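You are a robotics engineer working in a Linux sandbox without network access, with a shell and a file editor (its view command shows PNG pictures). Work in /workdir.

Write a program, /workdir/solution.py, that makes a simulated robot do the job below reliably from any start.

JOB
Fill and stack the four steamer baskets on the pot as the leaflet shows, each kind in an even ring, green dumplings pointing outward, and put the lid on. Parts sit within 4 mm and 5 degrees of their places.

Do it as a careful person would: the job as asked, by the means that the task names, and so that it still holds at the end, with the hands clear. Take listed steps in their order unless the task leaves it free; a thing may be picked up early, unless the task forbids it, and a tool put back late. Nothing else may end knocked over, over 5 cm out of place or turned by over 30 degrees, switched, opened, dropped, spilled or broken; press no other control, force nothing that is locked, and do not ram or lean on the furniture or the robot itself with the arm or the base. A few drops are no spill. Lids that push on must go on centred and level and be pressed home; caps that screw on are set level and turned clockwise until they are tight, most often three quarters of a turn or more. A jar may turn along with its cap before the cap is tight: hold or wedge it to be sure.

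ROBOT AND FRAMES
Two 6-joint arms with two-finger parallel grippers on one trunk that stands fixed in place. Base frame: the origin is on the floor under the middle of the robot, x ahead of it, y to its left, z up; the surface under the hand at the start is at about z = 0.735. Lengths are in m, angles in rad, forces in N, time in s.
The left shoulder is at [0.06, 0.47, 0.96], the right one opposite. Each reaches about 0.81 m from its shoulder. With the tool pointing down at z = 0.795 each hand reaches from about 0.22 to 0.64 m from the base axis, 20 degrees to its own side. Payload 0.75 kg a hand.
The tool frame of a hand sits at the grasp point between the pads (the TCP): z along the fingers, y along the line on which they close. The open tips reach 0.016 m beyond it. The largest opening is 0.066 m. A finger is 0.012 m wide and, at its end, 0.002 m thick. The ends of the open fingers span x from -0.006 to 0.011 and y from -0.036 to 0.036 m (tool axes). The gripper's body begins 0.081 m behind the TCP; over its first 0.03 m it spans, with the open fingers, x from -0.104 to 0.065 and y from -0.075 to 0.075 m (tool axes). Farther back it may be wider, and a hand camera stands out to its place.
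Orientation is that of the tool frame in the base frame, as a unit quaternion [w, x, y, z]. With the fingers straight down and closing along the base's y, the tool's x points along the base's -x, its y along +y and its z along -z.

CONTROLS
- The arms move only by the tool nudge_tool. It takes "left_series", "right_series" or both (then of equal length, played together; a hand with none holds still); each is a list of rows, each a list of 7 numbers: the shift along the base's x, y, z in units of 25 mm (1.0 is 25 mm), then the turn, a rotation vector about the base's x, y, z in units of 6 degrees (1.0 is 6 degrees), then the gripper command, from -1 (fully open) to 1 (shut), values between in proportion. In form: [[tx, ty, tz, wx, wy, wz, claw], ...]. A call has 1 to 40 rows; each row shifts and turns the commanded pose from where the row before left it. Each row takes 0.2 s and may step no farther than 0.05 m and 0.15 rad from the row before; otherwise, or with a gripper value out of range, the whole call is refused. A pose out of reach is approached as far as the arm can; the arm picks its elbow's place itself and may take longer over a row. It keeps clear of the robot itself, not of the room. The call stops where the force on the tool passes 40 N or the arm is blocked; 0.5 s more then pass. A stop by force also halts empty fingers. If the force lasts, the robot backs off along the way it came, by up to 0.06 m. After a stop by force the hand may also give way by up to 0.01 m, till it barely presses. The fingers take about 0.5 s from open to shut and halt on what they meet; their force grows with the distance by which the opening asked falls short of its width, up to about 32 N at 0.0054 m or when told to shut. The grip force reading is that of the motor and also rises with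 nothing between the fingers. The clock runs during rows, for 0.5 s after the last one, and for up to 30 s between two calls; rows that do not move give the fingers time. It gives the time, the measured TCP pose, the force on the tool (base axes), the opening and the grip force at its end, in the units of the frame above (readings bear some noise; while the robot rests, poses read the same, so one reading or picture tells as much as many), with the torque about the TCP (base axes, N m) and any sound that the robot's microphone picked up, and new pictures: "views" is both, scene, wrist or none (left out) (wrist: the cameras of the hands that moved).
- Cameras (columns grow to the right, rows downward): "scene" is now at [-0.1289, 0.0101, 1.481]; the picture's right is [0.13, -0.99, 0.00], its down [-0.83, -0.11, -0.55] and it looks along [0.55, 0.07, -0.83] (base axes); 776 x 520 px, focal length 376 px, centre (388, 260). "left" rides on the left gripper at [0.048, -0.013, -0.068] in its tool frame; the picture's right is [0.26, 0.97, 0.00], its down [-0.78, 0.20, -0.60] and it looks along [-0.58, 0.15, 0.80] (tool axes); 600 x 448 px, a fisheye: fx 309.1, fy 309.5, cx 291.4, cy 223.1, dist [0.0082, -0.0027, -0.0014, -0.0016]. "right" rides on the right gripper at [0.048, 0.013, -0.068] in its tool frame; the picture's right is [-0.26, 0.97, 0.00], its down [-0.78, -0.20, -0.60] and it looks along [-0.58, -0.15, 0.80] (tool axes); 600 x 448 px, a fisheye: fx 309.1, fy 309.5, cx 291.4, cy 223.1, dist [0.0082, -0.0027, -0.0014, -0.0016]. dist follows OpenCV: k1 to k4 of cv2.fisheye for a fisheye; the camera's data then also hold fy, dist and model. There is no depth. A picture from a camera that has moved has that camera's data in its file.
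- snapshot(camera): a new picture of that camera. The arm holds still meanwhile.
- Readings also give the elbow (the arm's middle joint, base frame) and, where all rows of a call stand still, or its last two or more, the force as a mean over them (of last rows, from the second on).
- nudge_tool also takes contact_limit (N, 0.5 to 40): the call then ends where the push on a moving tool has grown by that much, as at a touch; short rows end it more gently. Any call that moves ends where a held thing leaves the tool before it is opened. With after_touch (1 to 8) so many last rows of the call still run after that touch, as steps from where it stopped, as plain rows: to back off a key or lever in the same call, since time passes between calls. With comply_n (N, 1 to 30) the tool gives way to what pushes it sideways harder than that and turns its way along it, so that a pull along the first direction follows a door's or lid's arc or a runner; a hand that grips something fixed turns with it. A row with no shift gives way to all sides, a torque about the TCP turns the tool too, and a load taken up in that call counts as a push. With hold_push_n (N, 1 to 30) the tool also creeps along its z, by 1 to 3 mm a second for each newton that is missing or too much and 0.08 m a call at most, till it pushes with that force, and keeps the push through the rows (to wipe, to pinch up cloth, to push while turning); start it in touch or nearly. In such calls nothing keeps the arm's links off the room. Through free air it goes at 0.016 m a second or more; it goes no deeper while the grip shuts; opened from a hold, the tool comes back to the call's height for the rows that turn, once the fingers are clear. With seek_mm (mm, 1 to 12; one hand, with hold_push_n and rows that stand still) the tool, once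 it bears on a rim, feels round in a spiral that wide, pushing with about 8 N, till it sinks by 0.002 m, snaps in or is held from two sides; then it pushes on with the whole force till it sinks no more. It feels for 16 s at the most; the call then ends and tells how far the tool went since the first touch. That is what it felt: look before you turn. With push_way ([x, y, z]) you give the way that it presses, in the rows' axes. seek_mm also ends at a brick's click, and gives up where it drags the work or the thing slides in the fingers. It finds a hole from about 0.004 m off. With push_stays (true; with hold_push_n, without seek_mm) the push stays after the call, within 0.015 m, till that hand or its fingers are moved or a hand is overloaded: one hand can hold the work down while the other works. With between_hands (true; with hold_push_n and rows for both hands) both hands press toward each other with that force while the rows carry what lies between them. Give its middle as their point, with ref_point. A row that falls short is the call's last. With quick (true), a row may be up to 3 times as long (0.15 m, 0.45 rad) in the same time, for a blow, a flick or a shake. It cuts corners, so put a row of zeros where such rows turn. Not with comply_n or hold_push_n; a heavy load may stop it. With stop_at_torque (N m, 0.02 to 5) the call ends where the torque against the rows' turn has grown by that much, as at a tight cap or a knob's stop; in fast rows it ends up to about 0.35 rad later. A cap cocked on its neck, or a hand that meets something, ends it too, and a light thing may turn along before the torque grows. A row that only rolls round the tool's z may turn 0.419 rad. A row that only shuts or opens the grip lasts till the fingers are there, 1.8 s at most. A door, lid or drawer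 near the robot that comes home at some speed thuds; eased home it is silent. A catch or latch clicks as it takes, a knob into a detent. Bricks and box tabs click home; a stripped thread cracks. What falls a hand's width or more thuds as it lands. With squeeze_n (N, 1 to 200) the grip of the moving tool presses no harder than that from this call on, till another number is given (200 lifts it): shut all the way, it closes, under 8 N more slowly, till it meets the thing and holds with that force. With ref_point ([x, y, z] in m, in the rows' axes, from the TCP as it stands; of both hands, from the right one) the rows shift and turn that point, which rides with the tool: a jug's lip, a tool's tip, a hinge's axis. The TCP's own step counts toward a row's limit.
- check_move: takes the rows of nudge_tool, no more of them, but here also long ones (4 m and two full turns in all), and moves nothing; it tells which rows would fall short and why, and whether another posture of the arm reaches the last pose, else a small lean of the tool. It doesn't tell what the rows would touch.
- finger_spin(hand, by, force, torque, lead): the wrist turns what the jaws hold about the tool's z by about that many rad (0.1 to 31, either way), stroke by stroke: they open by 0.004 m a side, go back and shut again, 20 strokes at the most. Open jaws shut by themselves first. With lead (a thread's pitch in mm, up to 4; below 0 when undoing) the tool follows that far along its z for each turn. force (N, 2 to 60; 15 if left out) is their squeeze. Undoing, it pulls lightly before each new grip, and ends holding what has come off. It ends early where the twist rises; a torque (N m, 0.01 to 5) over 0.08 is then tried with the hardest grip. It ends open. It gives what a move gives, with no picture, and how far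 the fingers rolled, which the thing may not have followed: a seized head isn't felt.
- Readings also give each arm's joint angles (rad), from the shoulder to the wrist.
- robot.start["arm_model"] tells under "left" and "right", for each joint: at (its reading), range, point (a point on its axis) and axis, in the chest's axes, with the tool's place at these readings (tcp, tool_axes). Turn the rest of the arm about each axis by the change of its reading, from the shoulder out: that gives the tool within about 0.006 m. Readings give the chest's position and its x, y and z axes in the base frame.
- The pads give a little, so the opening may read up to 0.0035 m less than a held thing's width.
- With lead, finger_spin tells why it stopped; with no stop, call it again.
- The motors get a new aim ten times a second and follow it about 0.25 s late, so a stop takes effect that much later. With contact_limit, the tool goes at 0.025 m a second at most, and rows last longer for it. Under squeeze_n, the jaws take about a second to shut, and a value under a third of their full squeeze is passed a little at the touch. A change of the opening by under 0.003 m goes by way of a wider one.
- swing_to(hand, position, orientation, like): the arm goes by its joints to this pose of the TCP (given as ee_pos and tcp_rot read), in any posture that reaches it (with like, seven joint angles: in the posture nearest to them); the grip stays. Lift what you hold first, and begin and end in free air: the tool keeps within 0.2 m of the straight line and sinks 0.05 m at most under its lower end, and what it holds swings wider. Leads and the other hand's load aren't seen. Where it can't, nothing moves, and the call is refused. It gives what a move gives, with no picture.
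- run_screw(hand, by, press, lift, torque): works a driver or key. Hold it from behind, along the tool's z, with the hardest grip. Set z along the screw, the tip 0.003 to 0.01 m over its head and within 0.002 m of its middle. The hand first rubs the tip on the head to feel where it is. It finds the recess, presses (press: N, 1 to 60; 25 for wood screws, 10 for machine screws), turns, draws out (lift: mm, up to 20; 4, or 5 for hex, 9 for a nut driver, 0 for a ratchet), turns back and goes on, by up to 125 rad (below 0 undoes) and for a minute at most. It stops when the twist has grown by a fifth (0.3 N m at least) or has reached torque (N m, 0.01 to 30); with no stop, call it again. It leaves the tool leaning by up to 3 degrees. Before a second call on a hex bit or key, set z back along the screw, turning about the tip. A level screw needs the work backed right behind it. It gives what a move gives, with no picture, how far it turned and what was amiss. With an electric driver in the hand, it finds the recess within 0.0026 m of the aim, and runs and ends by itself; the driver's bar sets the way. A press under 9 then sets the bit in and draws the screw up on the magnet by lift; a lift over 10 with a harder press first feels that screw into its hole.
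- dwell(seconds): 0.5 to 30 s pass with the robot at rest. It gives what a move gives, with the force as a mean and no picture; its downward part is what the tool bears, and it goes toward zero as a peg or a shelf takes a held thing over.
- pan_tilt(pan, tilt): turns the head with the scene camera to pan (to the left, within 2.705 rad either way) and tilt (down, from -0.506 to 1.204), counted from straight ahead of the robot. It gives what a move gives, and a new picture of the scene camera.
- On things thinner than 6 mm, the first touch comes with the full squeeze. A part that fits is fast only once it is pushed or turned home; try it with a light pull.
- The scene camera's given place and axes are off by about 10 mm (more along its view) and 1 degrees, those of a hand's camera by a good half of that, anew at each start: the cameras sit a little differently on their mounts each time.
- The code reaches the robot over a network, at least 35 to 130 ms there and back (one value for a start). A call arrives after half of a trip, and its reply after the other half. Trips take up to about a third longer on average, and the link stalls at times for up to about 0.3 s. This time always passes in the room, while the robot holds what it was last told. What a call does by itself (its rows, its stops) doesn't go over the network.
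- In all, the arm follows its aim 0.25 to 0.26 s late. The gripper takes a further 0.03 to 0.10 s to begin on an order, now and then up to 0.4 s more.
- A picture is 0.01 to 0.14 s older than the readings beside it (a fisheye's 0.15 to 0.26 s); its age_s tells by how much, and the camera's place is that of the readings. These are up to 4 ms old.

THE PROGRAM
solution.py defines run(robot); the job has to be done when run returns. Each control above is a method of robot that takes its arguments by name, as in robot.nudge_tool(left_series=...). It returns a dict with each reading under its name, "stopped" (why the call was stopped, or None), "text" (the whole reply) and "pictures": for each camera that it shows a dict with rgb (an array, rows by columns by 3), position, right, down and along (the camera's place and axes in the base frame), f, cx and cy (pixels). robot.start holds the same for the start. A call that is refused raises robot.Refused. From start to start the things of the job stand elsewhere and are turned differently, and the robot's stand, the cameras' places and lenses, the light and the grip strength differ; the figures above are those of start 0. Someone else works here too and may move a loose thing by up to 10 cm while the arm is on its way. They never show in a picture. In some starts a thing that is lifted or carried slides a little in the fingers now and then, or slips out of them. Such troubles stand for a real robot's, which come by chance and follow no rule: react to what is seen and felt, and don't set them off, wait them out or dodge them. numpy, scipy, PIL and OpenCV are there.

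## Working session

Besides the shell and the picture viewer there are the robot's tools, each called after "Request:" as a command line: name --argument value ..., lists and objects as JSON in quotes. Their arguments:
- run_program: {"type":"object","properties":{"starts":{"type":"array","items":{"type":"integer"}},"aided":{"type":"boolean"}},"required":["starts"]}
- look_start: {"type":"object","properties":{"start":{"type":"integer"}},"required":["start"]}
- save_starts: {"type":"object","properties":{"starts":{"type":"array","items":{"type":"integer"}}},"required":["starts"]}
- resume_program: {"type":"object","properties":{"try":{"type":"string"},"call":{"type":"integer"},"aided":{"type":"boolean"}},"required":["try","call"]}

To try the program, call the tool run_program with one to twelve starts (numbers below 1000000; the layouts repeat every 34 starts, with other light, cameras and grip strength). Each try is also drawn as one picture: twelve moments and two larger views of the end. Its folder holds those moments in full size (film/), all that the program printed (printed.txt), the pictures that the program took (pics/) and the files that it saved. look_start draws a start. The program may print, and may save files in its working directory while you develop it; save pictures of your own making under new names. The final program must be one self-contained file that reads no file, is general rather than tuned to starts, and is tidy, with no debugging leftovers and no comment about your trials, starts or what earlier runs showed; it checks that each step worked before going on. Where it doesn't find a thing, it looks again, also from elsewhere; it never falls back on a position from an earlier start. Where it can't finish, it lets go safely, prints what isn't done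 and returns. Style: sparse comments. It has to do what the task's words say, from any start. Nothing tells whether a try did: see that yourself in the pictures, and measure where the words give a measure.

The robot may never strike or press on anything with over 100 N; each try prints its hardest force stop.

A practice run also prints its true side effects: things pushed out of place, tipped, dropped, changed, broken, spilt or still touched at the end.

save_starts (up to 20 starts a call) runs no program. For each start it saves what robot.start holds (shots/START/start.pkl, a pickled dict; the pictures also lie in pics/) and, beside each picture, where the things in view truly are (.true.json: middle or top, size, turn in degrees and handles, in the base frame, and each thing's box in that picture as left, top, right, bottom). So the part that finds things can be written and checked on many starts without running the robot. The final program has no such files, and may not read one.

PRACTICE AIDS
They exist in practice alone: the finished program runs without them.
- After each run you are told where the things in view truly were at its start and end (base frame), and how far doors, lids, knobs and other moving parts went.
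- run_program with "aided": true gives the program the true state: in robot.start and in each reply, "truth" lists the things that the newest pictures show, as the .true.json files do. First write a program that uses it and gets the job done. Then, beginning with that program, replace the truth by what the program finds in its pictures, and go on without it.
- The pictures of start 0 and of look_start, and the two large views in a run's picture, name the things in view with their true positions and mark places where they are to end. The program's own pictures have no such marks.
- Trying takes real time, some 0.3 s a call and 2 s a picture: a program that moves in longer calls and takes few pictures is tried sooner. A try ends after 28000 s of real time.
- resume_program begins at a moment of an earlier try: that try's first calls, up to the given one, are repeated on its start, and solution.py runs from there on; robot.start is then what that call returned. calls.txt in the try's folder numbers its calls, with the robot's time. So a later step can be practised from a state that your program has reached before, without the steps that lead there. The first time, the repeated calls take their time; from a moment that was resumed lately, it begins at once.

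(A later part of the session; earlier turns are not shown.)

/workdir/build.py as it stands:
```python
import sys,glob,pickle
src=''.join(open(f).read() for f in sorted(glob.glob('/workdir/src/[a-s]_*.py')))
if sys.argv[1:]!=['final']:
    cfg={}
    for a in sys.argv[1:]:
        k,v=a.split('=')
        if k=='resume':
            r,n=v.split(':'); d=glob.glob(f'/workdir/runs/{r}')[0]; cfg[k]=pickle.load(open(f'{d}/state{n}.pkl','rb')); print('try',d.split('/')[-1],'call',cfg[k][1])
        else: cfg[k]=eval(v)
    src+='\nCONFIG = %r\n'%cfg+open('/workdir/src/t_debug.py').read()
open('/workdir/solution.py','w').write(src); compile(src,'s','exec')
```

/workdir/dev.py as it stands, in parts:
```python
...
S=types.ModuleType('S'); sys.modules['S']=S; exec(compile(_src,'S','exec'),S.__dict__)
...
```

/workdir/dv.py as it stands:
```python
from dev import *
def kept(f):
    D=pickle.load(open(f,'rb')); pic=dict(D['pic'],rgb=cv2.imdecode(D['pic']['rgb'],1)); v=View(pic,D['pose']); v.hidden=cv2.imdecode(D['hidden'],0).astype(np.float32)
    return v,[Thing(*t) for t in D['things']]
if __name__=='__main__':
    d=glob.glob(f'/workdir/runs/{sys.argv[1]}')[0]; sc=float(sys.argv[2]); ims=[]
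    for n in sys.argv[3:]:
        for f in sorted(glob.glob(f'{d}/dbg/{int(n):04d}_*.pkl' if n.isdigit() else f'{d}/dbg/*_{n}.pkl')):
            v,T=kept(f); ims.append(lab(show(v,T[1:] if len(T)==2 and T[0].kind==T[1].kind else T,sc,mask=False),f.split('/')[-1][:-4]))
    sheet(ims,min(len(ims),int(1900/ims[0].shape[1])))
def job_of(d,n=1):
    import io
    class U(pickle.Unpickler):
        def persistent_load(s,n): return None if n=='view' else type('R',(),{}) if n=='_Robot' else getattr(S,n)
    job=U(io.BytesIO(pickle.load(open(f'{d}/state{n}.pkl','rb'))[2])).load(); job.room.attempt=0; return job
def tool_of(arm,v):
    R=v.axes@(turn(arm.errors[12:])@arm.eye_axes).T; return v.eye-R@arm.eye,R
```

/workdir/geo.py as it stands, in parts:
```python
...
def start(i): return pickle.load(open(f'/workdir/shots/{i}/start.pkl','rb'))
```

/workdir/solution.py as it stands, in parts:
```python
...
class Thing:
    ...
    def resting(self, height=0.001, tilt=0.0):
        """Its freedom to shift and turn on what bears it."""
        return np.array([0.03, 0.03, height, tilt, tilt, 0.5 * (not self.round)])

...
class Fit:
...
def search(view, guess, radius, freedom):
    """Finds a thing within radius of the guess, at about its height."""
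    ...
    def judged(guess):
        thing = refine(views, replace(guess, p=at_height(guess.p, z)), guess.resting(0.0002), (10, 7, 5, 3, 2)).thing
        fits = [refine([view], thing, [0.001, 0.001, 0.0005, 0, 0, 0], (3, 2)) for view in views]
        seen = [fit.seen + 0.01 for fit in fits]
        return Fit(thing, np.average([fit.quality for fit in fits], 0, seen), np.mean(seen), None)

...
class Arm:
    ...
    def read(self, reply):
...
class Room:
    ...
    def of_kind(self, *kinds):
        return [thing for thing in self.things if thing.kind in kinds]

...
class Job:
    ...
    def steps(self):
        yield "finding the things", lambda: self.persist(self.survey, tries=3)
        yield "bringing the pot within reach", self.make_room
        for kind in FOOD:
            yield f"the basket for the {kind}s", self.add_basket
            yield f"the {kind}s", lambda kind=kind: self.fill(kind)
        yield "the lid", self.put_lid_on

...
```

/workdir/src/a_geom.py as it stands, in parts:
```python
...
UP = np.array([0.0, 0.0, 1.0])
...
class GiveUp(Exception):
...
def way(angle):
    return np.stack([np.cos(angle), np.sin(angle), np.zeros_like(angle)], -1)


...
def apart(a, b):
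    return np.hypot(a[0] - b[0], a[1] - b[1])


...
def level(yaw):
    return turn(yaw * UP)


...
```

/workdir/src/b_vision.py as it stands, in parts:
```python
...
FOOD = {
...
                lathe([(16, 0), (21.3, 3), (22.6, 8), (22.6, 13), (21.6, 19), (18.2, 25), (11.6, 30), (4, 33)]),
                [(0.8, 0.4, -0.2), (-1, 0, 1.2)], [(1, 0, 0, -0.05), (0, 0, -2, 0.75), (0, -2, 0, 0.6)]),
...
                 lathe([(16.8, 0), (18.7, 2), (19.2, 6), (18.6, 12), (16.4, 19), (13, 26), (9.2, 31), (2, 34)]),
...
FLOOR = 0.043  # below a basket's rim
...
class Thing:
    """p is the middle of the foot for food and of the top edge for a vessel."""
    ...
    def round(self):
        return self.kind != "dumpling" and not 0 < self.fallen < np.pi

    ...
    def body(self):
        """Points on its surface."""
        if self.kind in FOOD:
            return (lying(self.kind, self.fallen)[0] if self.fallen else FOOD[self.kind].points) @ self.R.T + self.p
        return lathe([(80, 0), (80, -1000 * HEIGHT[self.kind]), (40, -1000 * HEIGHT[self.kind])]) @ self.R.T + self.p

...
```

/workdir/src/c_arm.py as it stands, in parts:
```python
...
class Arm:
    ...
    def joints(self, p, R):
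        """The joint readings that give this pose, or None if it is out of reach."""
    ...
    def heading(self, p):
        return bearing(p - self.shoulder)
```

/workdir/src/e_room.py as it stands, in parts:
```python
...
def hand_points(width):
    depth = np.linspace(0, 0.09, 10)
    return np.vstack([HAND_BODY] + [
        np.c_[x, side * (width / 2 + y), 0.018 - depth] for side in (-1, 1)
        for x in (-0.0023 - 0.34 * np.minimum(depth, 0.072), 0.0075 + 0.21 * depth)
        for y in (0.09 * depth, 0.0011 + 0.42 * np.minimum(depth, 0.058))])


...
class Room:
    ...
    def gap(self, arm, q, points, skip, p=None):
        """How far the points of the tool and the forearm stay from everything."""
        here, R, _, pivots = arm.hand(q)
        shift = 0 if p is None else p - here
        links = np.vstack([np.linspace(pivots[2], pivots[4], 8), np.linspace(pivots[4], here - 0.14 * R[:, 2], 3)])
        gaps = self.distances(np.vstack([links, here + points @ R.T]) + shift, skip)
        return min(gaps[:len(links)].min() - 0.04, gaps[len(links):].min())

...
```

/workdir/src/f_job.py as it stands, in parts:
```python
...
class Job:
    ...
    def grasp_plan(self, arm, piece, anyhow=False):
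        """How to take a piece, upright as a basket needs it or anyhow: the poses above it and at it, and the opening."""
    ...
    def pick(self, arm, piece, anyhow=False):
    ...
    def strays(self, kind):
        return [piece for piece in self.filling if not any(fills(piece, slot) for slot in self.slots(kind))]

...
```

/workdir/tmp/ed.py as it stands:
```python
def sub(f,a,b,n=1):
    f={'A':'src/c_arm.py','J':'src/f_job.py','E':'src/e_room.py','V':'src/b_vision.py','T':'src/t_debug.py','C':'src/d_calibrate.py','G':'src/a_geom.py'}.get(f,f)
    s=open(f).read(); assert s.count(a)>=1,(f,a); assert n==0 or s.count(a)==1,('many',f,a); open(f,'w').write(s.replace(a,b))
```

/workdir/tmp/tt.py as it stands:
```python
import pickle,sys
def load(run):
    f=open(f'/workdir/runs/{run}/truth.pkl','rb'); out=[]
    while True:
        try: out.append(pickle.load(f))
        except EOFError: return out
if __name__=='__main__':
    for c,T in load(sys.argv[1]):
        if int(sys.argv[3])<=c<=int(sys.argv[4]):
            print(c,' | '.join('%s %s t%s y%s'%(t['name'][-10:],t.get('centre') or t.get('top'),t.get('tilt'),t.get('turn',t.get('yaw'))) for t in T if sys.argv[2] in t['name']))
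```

```bash
cd /workdir; cp solution.py tmp/sol_dbg.py; python3 build.py final; grep -e ' mv ' -e 'take' -e 'EXC' -e 'fit v' -e 'width' runs/046_start10/trace.txt | cut -c1-190 | awk '$1>=367 && $1<=650' | grep -B3 -A1 take | head -70; ls runs/046_start10/dbg | head -50 | tr '\n' ' '; python3 dv.py 046_start10 1 124 138 151 165 172 182 217 251
```

```text
   371 c123   mv l n1 to 340.8 185.6 915.7 err[-0.5 0.7 -0.7] rot0.5 F[-3 3 0] w60.8 q4,5,6[0.0 1.1 0.2] calls1 
   371 c124   fit v124 bun q0.83 s1.00 d[-0.1 -0.3 0.1] t0.0
   374 c126   mv l n2 to 340.8 185.3 859.8 err[-0.5 0.3 -0.0] rot0.4 F[-2 -0 0] w60.8 q4,5,6[0.0 1.0 0.2] calls2 
   374 c126   take l bun(339.3 186.8 827.6 y-135.9 t0.0 FALLEN143)
   382 c128     EXC Mishap('the left hand missed the bun')
--
   404 c137   mv l n1 to 342.4 187.1 915.8 err[-0.6 0.2 -0.2] rot0.2 F[1 -1 2] w63.0 q4,5,6[0.0 1.1 0.2] calls1 
   404 c138   fit v138 bun q0.73 s1.00 d[-0.3 -0.5 0.0] t0.0
   406 c139   mv l n2 to 342.1 186.6 859.8 err[0.3 -0.1 1.2] rot0.4 F[0 0 4] w63.0 q4,5,6[0.0 1.0 0.2] calls1 
   406 c139   take l bun(340.7 188.1 827.6 y-109.9 t0.0 FALLEN143)
   413 c141     EXC Mishap('the left hand missed the bun')
--
   436 c150   mv l n1 to 341.6 188.3 915.8 err[-0.9 0.9 -2.8] rot0.2 F[-1 1 1] w60.5 q4,5,6[0.0 1.1 0.1] calls1 
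   436 c151   fit v151 bun q0.86 s1.00 d[0.2 -0.9 -0.0] t0.0
   439 c153   mv l n2 to 341.8 187.4 859.8 err[-0.0 0.1 -1.0] rot0.1 F[0 1 1] w60.5 q4,5,6[0.0 1.0 0.1] calls2 
   439 c153   take l bun(340.6 189.1 827.6 y-130.2 t0.0 FALLEN143)
   446 c155     EXC Mishap('the left hand missed the bun')
--
   466 c164   mv l n1 to 341.1 189.0 915.6 err[-1.1 0.6 -0.2] rot0.5 F[1 -1 3] w61.2 q4,5,6[0.0 1.1 0.1] calls1 
   466 c165   fit v165 bun q0.74 s1.00 d[-0.2 -0.1 -0.1] t0.0
   470 c167   mv l n2 to 340.9 188.9 859.5 err[0.4 -0.1 1.0] rot0.5 F[-0 0 -1] w61.2 q4,5,6[-0.0 1.0 0.1] calls2 
   470 c167   take l bun(339.6 190.6 827.3 y-126.5 t0.0 FALLEN143)
   476 c168     -> width 46.8 force 8.1
--
   505 c181   mv l n1 to 415.6 248.6 915.7 err[-0.1 1.2 -1.1] rot0.3 F[-0 -0 1] w61.6 q4,5,6[0.0 1.2 0.9] calls1 
   505 c182   fit v182 bun q0.98 s1.00 d[0.2 -0.1 0.2] t0.0
   513 c189   mv l n2 to 415.8 248.5 859.9 err[-0.7 -0.2 -0.1] rot0.4 F[-3 -0 1] w61.6 q4,5,6[0.0 1.0 0.9] calls7 1.9 -0.3 -0.3 -0.3 -0.2 0.1 -0.1
   513 c189   take l bun(414.0 247.6 827.8 y170.7 t0.0 FALLEN143)
   515 c190     -> width 44.6 force 8.7
--
   541 c202   mv l n1 to 345.4 191.5 915.6 err[0.5 0.1 2.5] rot0.1 F[-3 4 -0] w63.0 q4,5,6[0.0 1.1 0.2] calls1 
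   541 c203   fit v203 bun q0.80 s1.00 d[0.1 -0.6 0.0] t0.0
   544 c205   mv l n2 to 345.5 190.9 859.6 err[-0.2 -0.2 -0.3] rot0.2 F[-1 0 0] w63.0 q4,5,6[0.0 1.0 0.2] calls2 
   544 c205   take l bun(344.0 192.3 827.5 y-134.2 t0.0 FALLEN143)
   552 c207     EXC Mishap('the left hand missed the bun')
--
   574 c216   mv l n1 to 346.1 192.9 915.9 err[-0.9 -1.0 -2.3] rot0.3 F[1 -1 2] w61.6 q4,5,6[0.0 1.1 0.1] calls1 
   574 c217   fit v217 bun q0.77 s1.00 d[-0.2 -1.0 -0.1] t0.0
   577 c219   mv l n2 to 345.8 191.9 859.7 err[0.4 -0.5 0.3] rot0.3 F[0 -1 -1] w61.6 q4,5,6[0.0 1.0 0.1] calls2 
   577 c219   take l bun(344.6 193.5 827.6 y-126.1 t0.0 FALLEN143)
   583 c220     -> width 47.5 force 9.1
--
   609 c233   mv l n1 to 346.6 195.6 915.7 err[-0.7 1.6 -0.9] rot0.2 F[-0 1 2] w60.8 q4,5,6[0.0 1.1 0.1] calls1 
   609 c234   fit v234 bun q0.63 s1.00 d[0.3 0.4 0.1] t0.0
   612 c236   mv l n2 to 346.9 196.0 859.8 err[0.5 0.4 0.7] rot0.6 F[1 -0 -0] w60.8 q4,5,6[0.0 1.0 0.1] calls2 
   612 c236   take l bun(345.4 197.4 827.6 y-96.7 t0.0 FALLEN143)
   618 c237     -> width 45.0 force 7.7
--
   639 c250   mv l n1 to 350.2 205.7 915.6 err[-1.5 -0.3 -1.4] rot0.3 F[-0 -1 2] w61.6 q4,5,6[0.0 1.1 1.6] calls1 
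   639 c251   fit v251 bun q0.91 s1.00 d[0.2 0.4 -0.0] t0.0
   642 c253   mv l n2 to 350.4 206.1 859.6 err[0.5 -0.4 0.1] rot0.4 F[3 -0 -2] w61.6 q4,5,6[0.0 1.0 1.6] calls2 
   642 c253   take l bun(349.1 204.6 827.4 y-143.1 t0.0 FALLEN143)
   645 c254     -> width 43.6 force 9.9
0120_posture.pkl 0120_spot.pkl 0122_inspect.pkl 0122_posture.pkl 0122_spot.pkl 0124_spot.pkl 0134_posture.pkl 0134_spot.pkl 0136_inspect.pkl 0136_posture.pkl 0136_spot.pkl 0138_spot.pkl 0147_posture.pkl 0147_spot.pkl 0149_inspect.pkl 0149_posture.pkl 0149_spot.pkl 0151_spot.pkl 0161_posture.pkl 0161_spot.pkl 0163_inspect.pkl 0163_posture.pkl 0163_spot.pkl 0165_spot.pkl 0172_check_hold.pkl 0178_posture.pkl 0178_spot.pkl 0180_inspect.pkl 0180_posture.pkl 0180_spot.pkl 0182_spot.pkl 0199_posture.pkl 0199_spot.pkl 0201_inspect.pkl 0201_posture.pkl 0201_spot.pkl 0203_spot.pkl 0213_posture.pkl 0213_spot.pkl 0215_inspect.pkl 0215_posture.pkl 0215_spot.pkl 0217_spot.pkl 0224_check_hold.pkl 0230_posture.pkl 0230_spot.pkl 0232_inspect.pkl 0232_posture.pkl 0232_spot.pkl 0234_spot.pkl 
```

View /workdir/tmp/a.png

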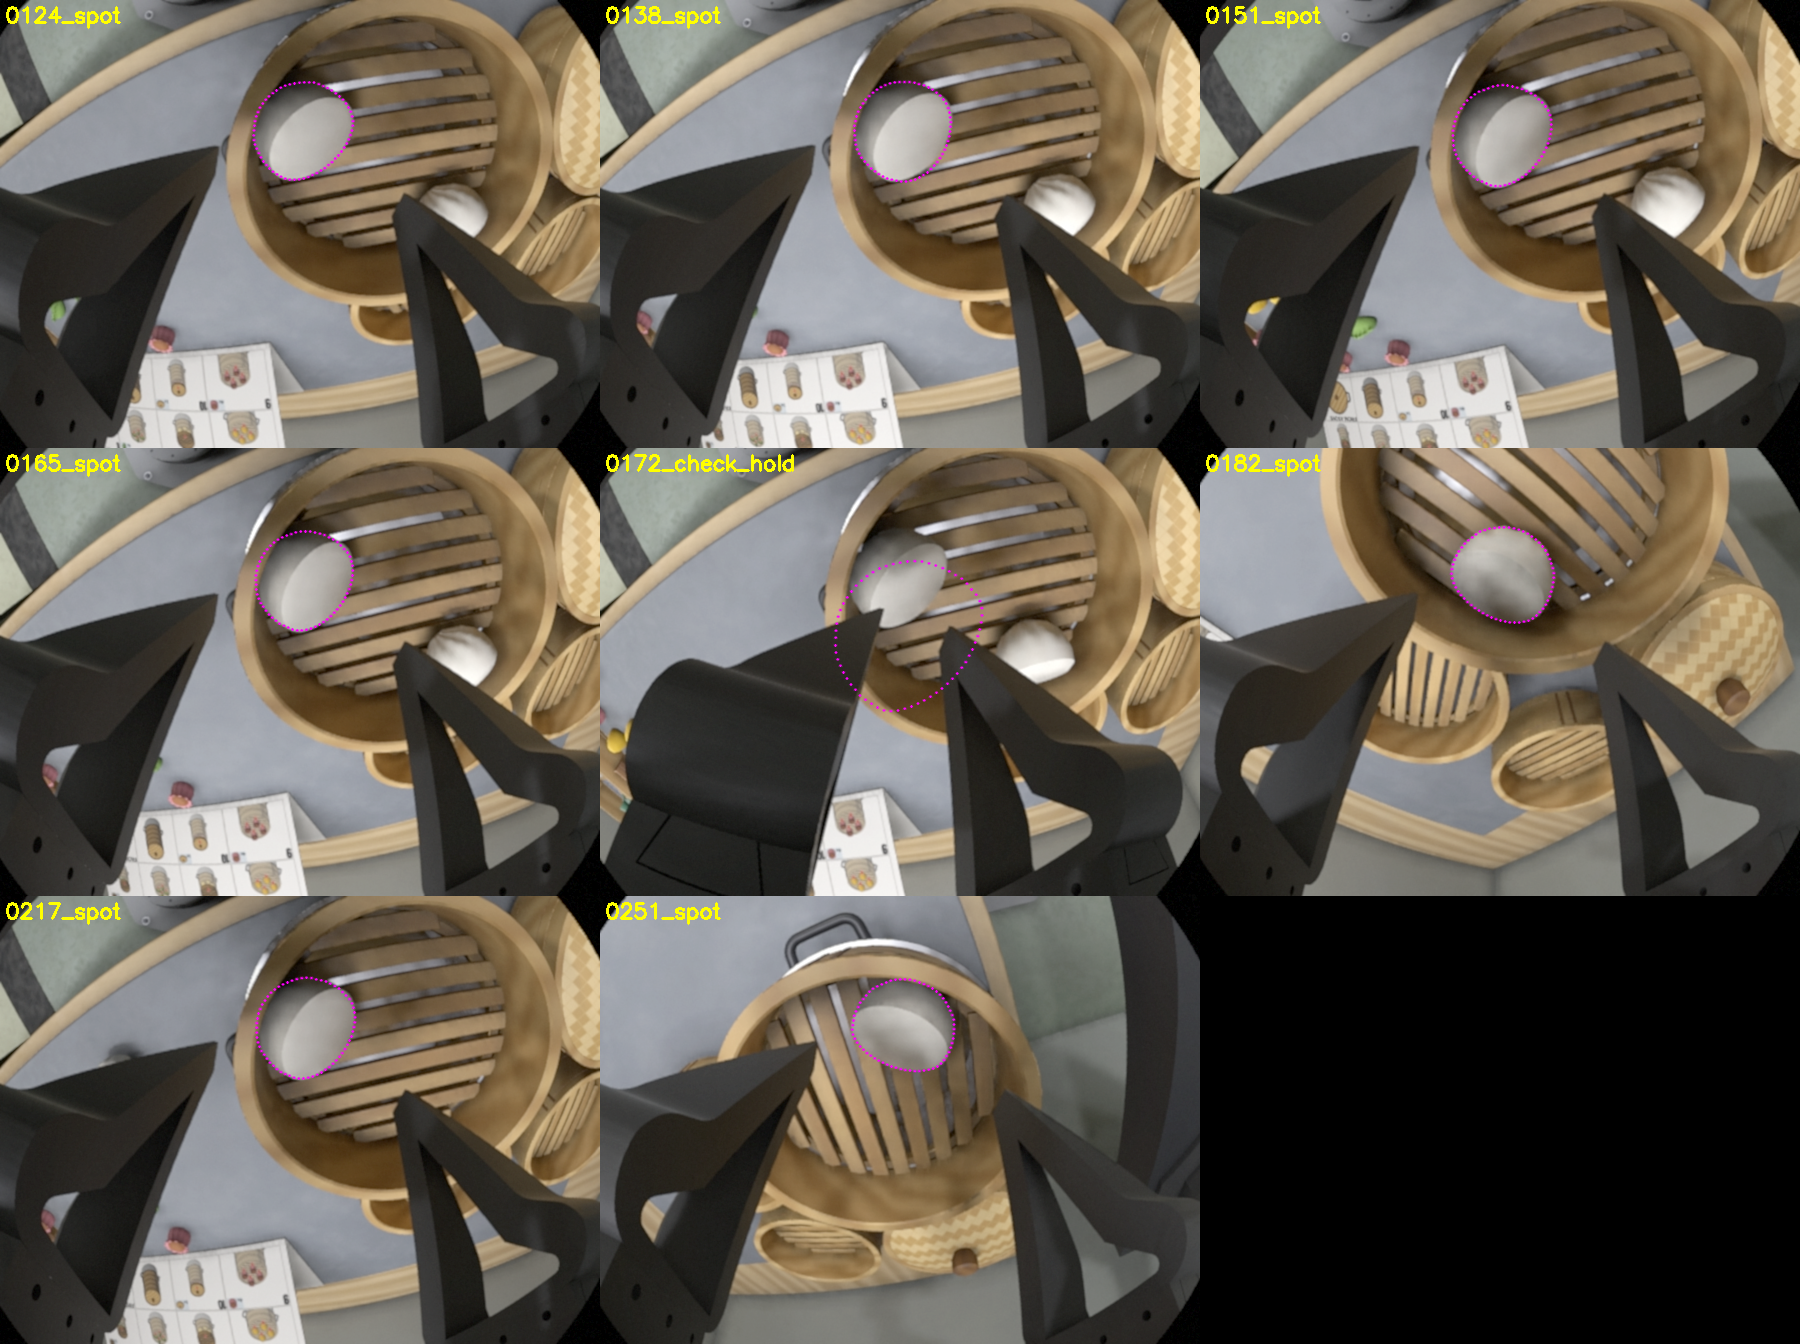

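```bash
cd /workdir; python3 - <<'E'
import sys; sys.path.insert(0,'tmp')
from ed import sub
sub('J',"(lean == 0 or np.cos(yaw - arm.heading(piece.p)) > 0.4)","(lean == 0 or inside or np.cos(yaw - arm.heading(piece.p)) > 0.4)")
sub('J',"""                      for lean in np.arange(0, 0.01 if piece in self.filling else 1, 0.1)]
        for margin in (0.016, 0.008):""","""                      for lean in np.arange(0, 1, 0.1)]
        for margin in (0.008,) if piece in self.filling else (0.016, 0.008):  # any wider might straddle the wall""")
sub('J',"""        stray = next((piece for piece in strays if self.grasp_plan(self.left, piece, bool(piece.fallen))), None)
        if strays:
            stray = stray or strays[0]
            self.pick(self.left, stray, bool(stray.fallen))
""","""        if strays:
            grasps = [(piece, anyhow) for piece in strays for anyhow in (False, True) if anyhow or not piece.fallen]
            self.pick(self.left, *next((grasp for grasp in grasps if self.grasp_plan(self.left, *grasp)), grasps[0]))
""")
sub('J',"""        for attempt in range(tries):
            self.room.attempt = attempt
""","""        for attempt in range(tries):
            if self.left.clock > PATIENCE:
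                raise GiveUp("the job takes too long")
            self.room.attempt = attempt
""")
sub('J',"SQUEEZE = 10  # N\n","SQUEEZE = 10  # N\nPATIENCE = 4000  # s\n")
sub('A',"""        self.force = np.array(reply[self.side + "_force"])
""","""        self.clock = reply["t"]
""")
sub('T',"' '.join('%.0f' % x for x in self.force)","''")
E
grep -n "\.force\b" src/[a-s]*.py; python3 -c "
import pickle,glob
print(pickle.load(open(glob.glob('shots/*/start.pkl')[0],'rb'))['t'])"
cat > tmp/w1.py <<'E'
import sys; sys.path.insert(0,'.')
from dv import *
rng=np.random.default_rng(0)
for run,n,kind in (('043_start10',3,'bun'),('043_start14',5,'cone'),('043_start14',7,'dumpling'),('043_start14',9,'purse')):
    job=job_of('/workdir/runs/'+run,n); job.standing=[]; b=job.stack[-1]; base=list(job.room.things)
    for fallen in [0]+FOOD[kind].falls[:1]:
        out=[]; t=time.time()
        for a in np.arange(6)*np.pi/3+0.2:
            p=Thing(kind,b.p-FLOOR*UP,level(rng.uniform(0,6.28)),fallen)
            while np.hypot(*(p.body()-b.p)[:,:2].T).max()<0.0718: p.p=p.p+0.0005*way(a)
            job.filling=[p]; job.room.things=base+[p]
            plan=next(filter(None,(job.grasp_plan(job.left,p,anyhow) for anyhow in (False,True) if anyhow or not fallen)),None)
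            if plan:
                R=plan[1][1]; q=job.left.joints(*plan[1])
                out.append('lean%.2f gap%.1f tip%.0f'%(np.arccos(-R[2,2]),1000*job.room.gap(job.left,q,hand_points(plan[2]),[p]),1000*max(apart(plan[1][0]+s*plan[2]/2*R[:,1],b.p) for s in (-1,1))))
            else: out.append('none')
        print(kind,round(fallen,1),out,round((time.time()-t)/6,1),flush=True)
E
timeout 100 python3 tmp/w1.py
```

```text
0.0
bun 0 ['lean0.30 gap0.6 tip57', 'lean0.50 gap4.7 tip55', 'lean0.50 gap0.8 tip58', 'lean0.50 gap4.7 tip55', 'lean0.55 gap5.7 tip55', 'lean0.45 gap3.7 tip55'] 1.3
bun 2.5 ['lean0.40 gap0.6 tip60', 'lean0.20 gap1.5 tip58', 'lean0.00 gap0.6 tip56', 'lean0.70 gap1.1 tip60', 'lean0.60 gap1.1 tip60', 'lean0.30 gap0.7 tip59'] 0.4
cone 0 ['lean0.55 gap4.9 tip56', 'lean0.55 gap4.9 tip56', 'lean0.35 gap0.6 tip58', 'lean0.55 gap4.9 tip56', 'lean0.55 gap4.9 tip56', 'lean0.55 gap4.9 tip56'] 1.4
cone 2.0 ['none', 'none', 'none', 'none', 'lean0.20 gap0.8 tip56', 'none'] 0.2
dumpling 0 ['lean0.35 gap7.2 tip52', 'lean0.50 gap0.1 tip60', 'lean0.00 gap-1.7 tip55', 'lean0.40 gap8.6 tip51', 'lean0.00 gap0.9 tip53', 'lean0.75 gap1.2 tip58'] 0.7
dumpling 2.1 ['lean0.50 gap2.1 tip57', 'lean0.30 gap2.2 tip55', 'lean0.50 gap1.6 tip57', 'lean0.50 gap6.3 tip53', 'lean0.60 gap1.3 tip58', 'lean0.60 gap0.6 tip60'] 0.4
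purse 0 ['lean0.50 gap3.4 tip57', 'lean0.50 gap3.4 tip57', 'lean0.50 gap3.4 tip57', 'lean0.50 gap3.4 tip57', 'lean0.50 gap3.4 tip57', 'lean0.50 gap3.4 tip57'] 1.2
purse 1.6 ['lean0.60 gap1.3 tip60', 'lean0.50 gap8.2 tip52', 'lean0.40 gap1.3 tip57', 'lean0.70 gap0.6 tip59', 'lean0.60 gap1.0 tip60', 'lean0.60 gap5.5 tip55'] 0.3
```

```bash
cd /workdir; cat > tmp/w2.py <<'E'
import sys; sys.path.insert(0,'.')
from dv import *
for run in sys.argv[1:]:
    job=job_of('/workdir/runs/043_start'+run,2); job.standing=[]; out=[]
    for p in job.room.of_kind(*FOOD):
        if p.p[0]>0.38: continue
        for arm,anyhow in ((job.left,False),(job.right,True),(job.left,True)):
            r=[]
            for top in (0,0.837):
                S.DECK_TOP=top; r.append(job.grasp_plan(arm,p,anyhow))
            if bool(r[0])!=bool(r[1]): out.append(('LOST',p.kind,p.p.round(3),arm.side,anyhow))
            elif r[0] and np.abs(r[0][1][1]-r[1][1][1]).max()>1e-6: out.append(('changed',p.kind,p.p.round(3),arm.side))
    print(run,out,flush=True)
E
(timeout 80 python3 tmp/w2.py 5 7 10 14 16 18 & timeout 80 python3 tmp/w2.py 20 22 24 26 30 32; wait); python3 build.py final; python3 -m pyflakes solution.py 2>&1 | head; awk 'length>125' solution.py; wc solution.py; grep -n -i -E "debug|start [0-9]|run [0-9]|open\(|pickle|truth" solution.py; python3 tmp/chk.py 2>&1 | tail
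```

```text
20 []
5 []
22 []
7 []
24 []
10 []
26 []
14 []
30 []
16 []
18 []
32 []
python3.13: No module named pyflakes
        fit = max((judged(search(view, guess, 0.018, guess.resting(0.0004)).thing) for view in views), key=lambda f: f.quality)
                options.append((3 * reach + 0.7 * unseen + 3 * np.hypot(*R[:2, 2]), [above, pose, (end[0] + spare, end[1]), end]))
 1991 11843 97124 solution.py
Traceback (most recent call last):
  File "/workdir/tmp/chk.py", line 5, in <module>
    for d in sorted(glob.glob('/workdir/runs/'+sys.argv[1])):
                                               ~~~~~~~~^^^
IndexError: list index out of range
```

```bash
cd /workdir; sed -n 1,150p src/b_vision.py; cat src/d_calibrate.py | head -80; sed -n 230,300p <(grep -v -e ' fit v' -e ' mv ' -e ' sq ' runs/046_start10/trace.txt | cut -c1-170) | grep -E "EXC|examine|->|pick"
```

```text
# ---------------------------------------------------------------- shapes

def lathe(profile):
    """Points on a round body, from (radius, height) pairs in mm."""
    return np.vstack([r * compass(36) + z * UP for r, z in profile]) / 1000


def dumpling_points():
    layers = [(13, 7, 0), (23.8, 12.8, 3), (25.3, 13.6, 7), (23.5, 12.8, 11), (21.7, 10.8, 15), (18.2, 8.5, 19)]
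    body = [compass(36) * [length, width, 0] + z * UP for length, width, z in layers]
    crest = [(x * end, y, z) for x, z in ((8, 27.5), (15, 24.6), (20.6, 19.9)) for y in (-1.5, 1.5) for end in (-1, 1)]
    return np.vstack(body + crest) / 1000


@dataclass
class Food:
    count: int
    ring: float  # radius of the ring in the leaflet
    width: float
    waist: float  # height of its widest part
    falls: list  # tilts at which it lies when it has toppled
    points: np.ndarray
    colours: list  # weights on log RGB that are high on this kind and low around it
    signs: list  # weights on lightness, redness, yellowness and 1 that are all positive on this kind


FOOD = {
    "bun": Food(3, 0.0390, 0.045, 0.011, [2.5, np.pi],
                lathe([(16, 0), (21.3, 3), (22.6, 8), (22.6, 13), (21.6, 19), (18.2, 25), (11.6, 30), (4, 33)]),
                [(0.8, 0.4, -0.2), (-1, 0, 1.2)], [(1, 0, 0, -0.05), (0, 0, -2, 0.75), (0, -2, 0, 0.6)]),
    "cone": Food(4, 0.0418, 0.0385, 0.008, [2.04],
                 lathe([(16.8, 0), (18.7, 2), (19.2, 6), (18.6, 12), (16.4, 19), (13, 26), (9.2, 31), (2, 34)]),
                 [(-0.8, 1.2, -0.4)], [(0, 0, 1, -0.6), (0, 3, 0, 0)]),
    "dumpling": Food(4, 0.0397, 0.027, 0.009, [2.06], dumpling_points(),
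                     [(-1, 1.25, -0.25)], [(0, -2, 0, 0), (0, 0, 1, -0.15)]),
    "purse": Food(4, 0.0418, 0.034, 0.012, [np.pi / 2, np.pi],
                  lathe([(12, 0), (16.1, 3), (17.1, 8), (16.5, 14), (15.5, 22), (17.1, 29.3), (8, 31)]),
                  [(0.8, -1.4, 0.6)], [(0, 1, -0.8, 0)]),
}
LIGHT = [(1 / 3, 1 / 3, 1 / 3)]
COLOURS = {"basket": [(1.0, 0.35, -0.35)], "lid": [(1.7, 0.6, -0.6)], "pot": LIGHT + [(-0.25, -0.25, -0.25)]}
# circles as (radius, height over the top edge, +1 if the lighter side is within)
CIRCLES = {
    "basket": [(0.0800, 0.0005, 1), (0.0720, -0.0005, -1)],
    "pot": [(0.0818, 0, 1), (0.0726, 0, -1)],
    "lid": [(0.0801, 0, 1)],
}
HEIGHT = {"basket": 0.055, "pot": 0.075, "lid": 0.022}
LID_SEAM = [(0.0724, 0, 1), (0.0741, 0, -1)]  # a thin dark line
KNOB_TOP = 0.031
KNOB = lathe([(12.4, 20), (13.2, 25), (11.5, 28)])
FLOOR = 0.043  # below a basket's rim
FOOT = 0.007  # how far a basket sinks into the one below

# corners of a finger in the tool frame, y counted outward from half the opening
FINGER_TIP = np.array([(7.5, -.4, 16), (7.5, 1.1, 16), (-2.3, -.5, 16), (18.7, 23.8, -38.5), (-27.2, 6.2, -56)]) / 1000
FINGER_PARTS = [
    np.vstack([FINGER_TIP, np.array([(17, 5, -38), (-15, 22, -40)]) / 1000]),
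    np.array([(x, y, z) for x, z in ((18, -38), (25, -44), (28, -52), (24, -64), (24, -75), (-21, -75), (-20, -56))
              for y in (4.5, 26.5)]) / 1000,
]


@lru_cache
def lying(kind, tilt):
    """The points of a piece that has toppled toward its x, with its waist over the origin, and the waist's height."""
    points = (FOOD[kind].points - FOOD[kind].waist * UP) @ (turn([0, tilt, 0]) @ level(np.pi / 2)).T
    return points - points[:, 2].min() * UP, -points[:, 2].min()


def silhouette(points, eye):
    middle = points.mean(0)
    ray = unit(middle - eye)
    across = unit(np.cross(ray, [0.3, 0.5, 0.8]))
    flat = (points - eye) @ np.array([across, np.cross(ray, across), ray]).T
    flat = 1000 * flat[:, :2] / flat[:, 2:]
    hull = cv2.convexHull(flat.astype(np.float32), returnPoints=False)[:, 0]
    hull = np.r_[hull, hull[0]]
    length = np.r_[0, np.cumsum(np.linalg.norm(np.diff(flat[hull], axis=0), axis=1))]
    stations = np.arange(64) * length[-1] / 64
    edge = np.stack([np.interp(stations, length, axis) for axis in points[hull].T], 1)
    return edge, unit(np.roll(edge, 1, 0) - np.roll(edge, -1, 0)), unit(edge - middle)


@dataclass(eq=False)
class Thing:
    """p is the middle of the foot for food and of the top edge for a vessel."""
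    kind: str
    p: np.ndarray
    R: np.ndarray = field(default_factory=lambda: np.eye(3))
    fallen: float = 0.0  # how far a piece has toppled, beyond R

    @property
    def yaw(self):
        return bearing(self.R[:, 0])

    @property
    def tilt(self):
        return np.arccos(np.clip(self.R[2, 2], -1, 1))

    @property
    def colours(self):
        return FOOD[self.kind].colours if self.kind in FOOD else COLOURS[self.kind]

    @property
    def round(self):
        return self.kind != "dumpling" and not 0 < self.fallen < np.pi

    def moved(self, p, R):
        return replace(self, p=p + R @ self.p, R=R @ self.R)

    def seen_from(self, p, R):
        return replace(self, p=R.T @ (self.p - p), R=R.T @ self.R)

    def resting(self, height=0.001, tilt=0.0):
        """Its freedom to shift and turn on what bears it."""
        return np.array([0.03, 0.03, height, tilt, tilt, 0.5 * (not self.round)])

    def body(self):
        """Points on its surface."""
        if self.kind in FOOD:
            return (lying(self.kind, self.fallen)[0] if self.fallen else FOOD[self.kind].points) @ self.R.T + self.p
        return lathe([(80, 0), (80, -1000 * HEIGHT[self.kind]), (40, -1000 * HEIGHT[self.kind])]) @ self.R.T + self.p

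    def outline(self, eye, fine=False):
        """Points and tangents of the edges seen from eye, with the direction to their darker side."""
        if self.kind in FOOD:
            return silhouette(self.body(), eye)
        near_lid = self.kind == "lid" and np.linalg.norm(eye - self.p) < 0.3
        out = compass(90) @ self.R.T
        parts = [(self.p + r * out + z * self.R[:, 2], np.cross(self.R[:, 2], out), sign * out)
                 for r, z, sign in CIRCLES[self.kind] + (LID_SEAM if near_lid and fine else [])]
        if near_lid and not fine:
            edge, tangents, outward = silhouette(KNOB @ self.R.T + self.p, eye)
            parts.append((edge, tangents, -outward))
        return [np.vstack(part) for part in zip(*parts)]


# ---------------------------------------------------------------- pictures

def camera_axes(picture):
    return Rotation.from_matrix(np.array([picture["right"], picture["down"], picture["along"]]).T).as_matrix()


def sample(image, uv):
    flat = uv.reshape(-1, uv.shape[-2], 2).astype(np.float32)
    values = cv2.remap(image, flat, None, cv2.INTER_LINEAR, borderMode=cv2.BORDER_REPLICATE)
    return values.reshape(uv.shape[:-1] + image.shape[2:])


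# ---------------------------------------------------------------- calibration

def pair_up(marks, found):
    """Pairs things found with the marks, allowing for one shift common to all."""
    pairs = [(i, thing, (thing.p - mark.p)[:2]) for i, mark in enumerate(marks) for thing in found
             if thing.kind == mark.kind and apart(thing.p, mark.p) < 0.08]
    groups = [[pair for pair in pairs if apart(pair[2], shift) < 0.022] for _, _, shift in pairs]
    best = max(groups, key=lambda group: len(group) - 10 * np.linalg.norm(group[0][2]), default=[])
    return [(i, thing) for i, thing, _ in best]


def sighting(view, guess):
    """A thing's place in the camera's axes with the root of its weight, or None."""
    fit = refine([view], guess, guess.resting(0.02, 0.03 * (guess.kind in CIRCLES)), (5, 3, 2, 2))
    if fit.quality < 0.7 or fit.seen < 0.5:
        return None
    point = (fit.thing.p - view.eye) @ view.axes
    depth = point * (0.004 if guess.kind in CIRCLES else 0.025)
    spread = view.axes.T @ fit.spread[:3, :3] @ view.axes + np.outer(depth, depth) + point @ point * 1e-6 * np.eye(3)
    return point, np.linalg.inv(np.linalg.cholesky(spread))


def adjust(sources, marks, sightings):
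    """Fits the errors of the sources and the places of the marks to the sightings; returns each one's misfit."""
    ends = np.cumsum([len(source.errors) for source in sources])
    doubt = np.concatenate([source.DOUBT for source in sources])
    heights = np.array([MAT + HEIGHT.get(mark.kind, 0) for mark in marks])
    before = np.array([mark.p for mark in marks])
    shots = {shot for shot, *_ in sightings}

    def misfits(x):
        errors = dict(zip(sources, np.split(x, ends)))
        poses = {shot: shot.source.camera(shot.q, errors[shot.source]) for shot in shots}
        places = x[ends[-1]:].reshape(-1, 3)
        return np.array([root @ ((places[i] - poses[shot][0]) @ poses[shot][1] - point)
                         for shot, i, point, root in sightings])

    def residuals(x, weights, give):
        places = x[ends[-1]:].reshape(-1, 3)
        return np.r_[(misfits(x) * weights[:, None]).ravel(), x[:ends[-1]] / doubt,
                     (places[:, 2] - heights) / give, (places - before).ravel() / 0.1]

    x = np.concatenate([source.errors for source in sources] + [before.ravel()])
    for scale in (100, 20, 6, 3):
        weights = 1 / np.sqrt(1 + (misfits(x) ** 2).sum(1) / scale ** 2)
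        give = 0.003 if scale > 10 else np.hypot(0.0004, 0.8 * (x[ends[-1] + 2::3] - heights))
        x = least_squares(residuals, x, args=(weights, give), method="lm", max_nfev=3 * (len(x) + 1)).x
    for source, errors in zip(sources, np.split(x, ends)):
        source.errors = errors
    for mark, place in zip(marks, x[ends[-1]:].reshape(-1, 3)):
        mark.p = place
    return np.linalg.norm(misfits(x), axis=1)


def calibrate(shots, marks, detect):
    """Makes all cameras agree about the marks. Returns, by source, how many sightings then fit."""
    sources = list(dict.fromkeys(shot.source for shot in shots))
    views = [shot.source.view(shot) for shot in shots]
    guesses = [pair_up(marks, detect(view)) for view in views]
    for _ in range(3):
        seen = [(shot, i, sighting(view, guess)) for shot, view, pairs in zip(shots, views, guesses)
                for i, guess in pairs]
        sightings = [(shot, i, *found) for shot, i, found in seen if found]
        misfit = adjust(sources, marks, sightings)
        for shot, view in zip(shots, views):
            view.eye, view.axes = shot.source.camera(shot.q)
        guesses = [[(i, mark) for i, mark in enumerate(marks)
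                    if isinstance(shot.source, Head) or apart(mark.p, view.eye) < 0.33]
                   for shot, view in zip(shots, views)]
    return {source: sum(shot.source is source and off < 4 for (shot, *_), off in zip(sightings, misfit))
            for source in sources}


   992 c417     -> basket(378.0 240.4 870.9 y-99.6 t0.4)
   992 c417   -> -1.3 0.7 -0.2 0.1
   992 c418   -> bun1 cone4 dumpling4 purse4
   992 c418 pick l bun(342.8 48.8 747.0 y0.0 t0.0)
  1002 c423     -> width 43.9 force 9.2
  1017 c429     -> 1.8 -0.2 19.3 rot[0.0 0.2 0.0] was 1.2 0.0 20.7
  1025 c434     -> basket(378.0 240.3 870.8 y-99.6 t0.2)
  1025 c434   -> -0.3 -0.5 -0.9 2.0 | -1.0 0.9 0.2 -58.0
  1025 c435   -> bun1 cone4 dumpling4 purse4
  1025 c435 examine bun(645.7 -231.8 747.0 y0.0 t0.0)
  1036 c441   -> bun(645.7 -231.8 747.0 y0.0 t0.0)
  1036 c441 pick r bun(645.7 -231.8 747.0 y0.0 t0.0) True
  1039 c443   EXC Mishap("the bun isn't where it was")
  1058 c451     -> basket(378.1 240.0 870.4 y-99.6 t0.2)
  1058 c451   -> -0.4 -0.1 0.3 2.0 | -1.6 1.2 0.4 -58.0
  1058 c452   -> bun0 cone4 dumpling4 purse4
  1065 c456   -> bun1 cone4 dumpling4 purse4
  1065 c456 examine bun(440.5 45.5 747.0 y0.0 t0.0)
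  1082 c462   -> bun(435.8 40.3 747.2 y-166.1 t0.0 FALLEN143)
  1082 c462   pick r bun(435.8 40.3 747.2 y-166.1 t0.0 FALLEN143)
  1094 c467       -> width 44.6 force 9.2
  1116 c477     -> basket(378.2 240.2 870.6 y-99.6 t0.2)
  1116 c477   -> -1.2 1.4 0.4 -58.0 | -0.2 0.1 -0.1 2.0
  1116 c478   -> bun1 cone4 dumpling4 purse4
  1116 c478 examine bun(356.7 19.0 747.0 y0.0 t0.0)
  1132 c484   -> bun(355.9 18.0 747.0 y0.0 t0.0)
  1138 c485 pick l bun(355.9 18.0 747.0 y0.0 t0.0)
  1149 c491     -> width 43.6 force 8.4
  1158 c496     -> 3.5 0.1 22.2 rot[-0.1 0.1 0.0] was 2.9 -0.0 23.6
  1165 c501     -> basket(378.3 239.9 870.6 y-99.6 t0.1)
  1165 c501   -> -0.2 -0.1 0.1 2.0 | -1.6 1.6 0.4 -58.0 | 1.9 -1.2 -0.3 0.3
```

```bash
cd /workdir; python3 - <<'E'
import sys; sys.path.insert(0,'tmp')
from ed import sub
sub('V',"""        fit = max((judged(search(view, guess, 0.018, guess.resting(0.0004)).thing) for view in views), key=lambda f: f.quality)
""","""        fit = max((judged(search(view, guess, 0.018, guess.resting(0.0004)).thing) for view in views),
                  key=lambda fit: fit.quality)
""")
sub('J',"""                options.append((3 * reach + 0.7 * unseen + 3 * np.hypot(*R[:2, 2]), [above, pose, (end[0] + spare, end[1]), end]))
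""","""                cost = 3 * reach + 0.7 * unseen + 3 * np.hypot(*R[:2, 2])
                options.append((cost, [above, pose, (end[0] + spare, end[1]), end]))
""")
E
python3 build.py final; cp -r src src_bak_1625; cp solution.py solution_1625.py; python3 - <<'E'
import ast,re,builtins,symtable
s=open('/workdir/solution.py').read(); t=ast.parse(s)
names=[n.name for n in ast.walk(t) if isinstance(n,(ast.FunctionDef,ast.ClassDef))]+[x.id for n in t.body if isinstance(n,ast.Assign) for tg in n.targets for x in ast.walk(tg) if isinstance(x,ast.Name)]
names+=[x.attr for x in ast.walk(t) if isinstance(x,ast.Attribute) and isinstance(x.ctx,ast.Store)]
print('unused',[n for n in set(names) if len(re.findall(r'\b'+n+r'\b',s))<2])
g={}; exec(compile(s,'s','exec'),g)
def walk(tb):
    for sym in tb.get_symbols():
        if sym.is_global() and sym.get_name() not in g and not hasattr(builtins,sym.get_name()): print('undefined',tb.get_name(),sym.get_name())
    for c in tb.get_children(): walk(c)
walk(symtable.symtable(s,'s','exec'))
import pickle,glob,types
st=pickle.load(open(glob.glob('/workdir/shots/*/start.pkl')[0],'rb'))
j=g['Job'](types.SimpleNamespace(start=st)); print(j.left.clock,[n for n,_ in j.steps()])
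E
grep -n "_T\['t'\] = " src/t_debug.py | cut -c1-150; grep -n "def add_piece" -A20 solution.py; head -c 1500 runs/046_start10/calls.txt | head -3
```

```text
unused ['run']
undefined top x
undefined top z
undefined top y
0.0 ['finding the things', 'bringing the pot within reach', 'the basket for the buns', 'the buns', 'the basket for the cones', 'the cones', 'the basket for the dumplings', 'the dumplings', 'the basket for the purses', 'the purses', 'the lid']
21:            o = getattr(s.r, n)(**k); _T['calls'] += 1; _T['t'] = o.get('t', _T['t']); _T['reply'] = o
1710:    def add_piece(self, kind):
1711-        """Puts one more piece in its place; True if the ring is complete."""
1712-        self.inspect(kind)
1713-        if not self.empty_slots(kind):
1714-            return True
1715-        strays = sorted(self.strays(kind), key=lambda piece: -piece.fallen)
1716-        if strays:
1717-            grasps = [(piece, anyhow) for piece in strays for anyhow in (False, True) if anyhow or not piece.fallen]
1718-            self.pick(self.left, *next((grasp for grasp in grasps if self.grasp_plan(self.left, *grasp)), grasps[0]))
1719-        else:
1720-            self.fetch(kind)
1721-        if self.left.held and self.left.held.fallen:
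1722-            self.put_down(self.left)
1723-        elif self.left.held:
1724-            self.place(kind)
1725-        return False
1726-
1727-    def fill(self, kind):
1728-        if not any(self.persist(self.add_piece, kind) for _ in range(FOOD[kind].count + 16)):
1729-            raise GiveUp(f"the {kind}s don't sit in their places")
1730-
1 3.8 s nudge_tool
2 7.0 s nudge_tool
3 8.1 s pan_tilt
```

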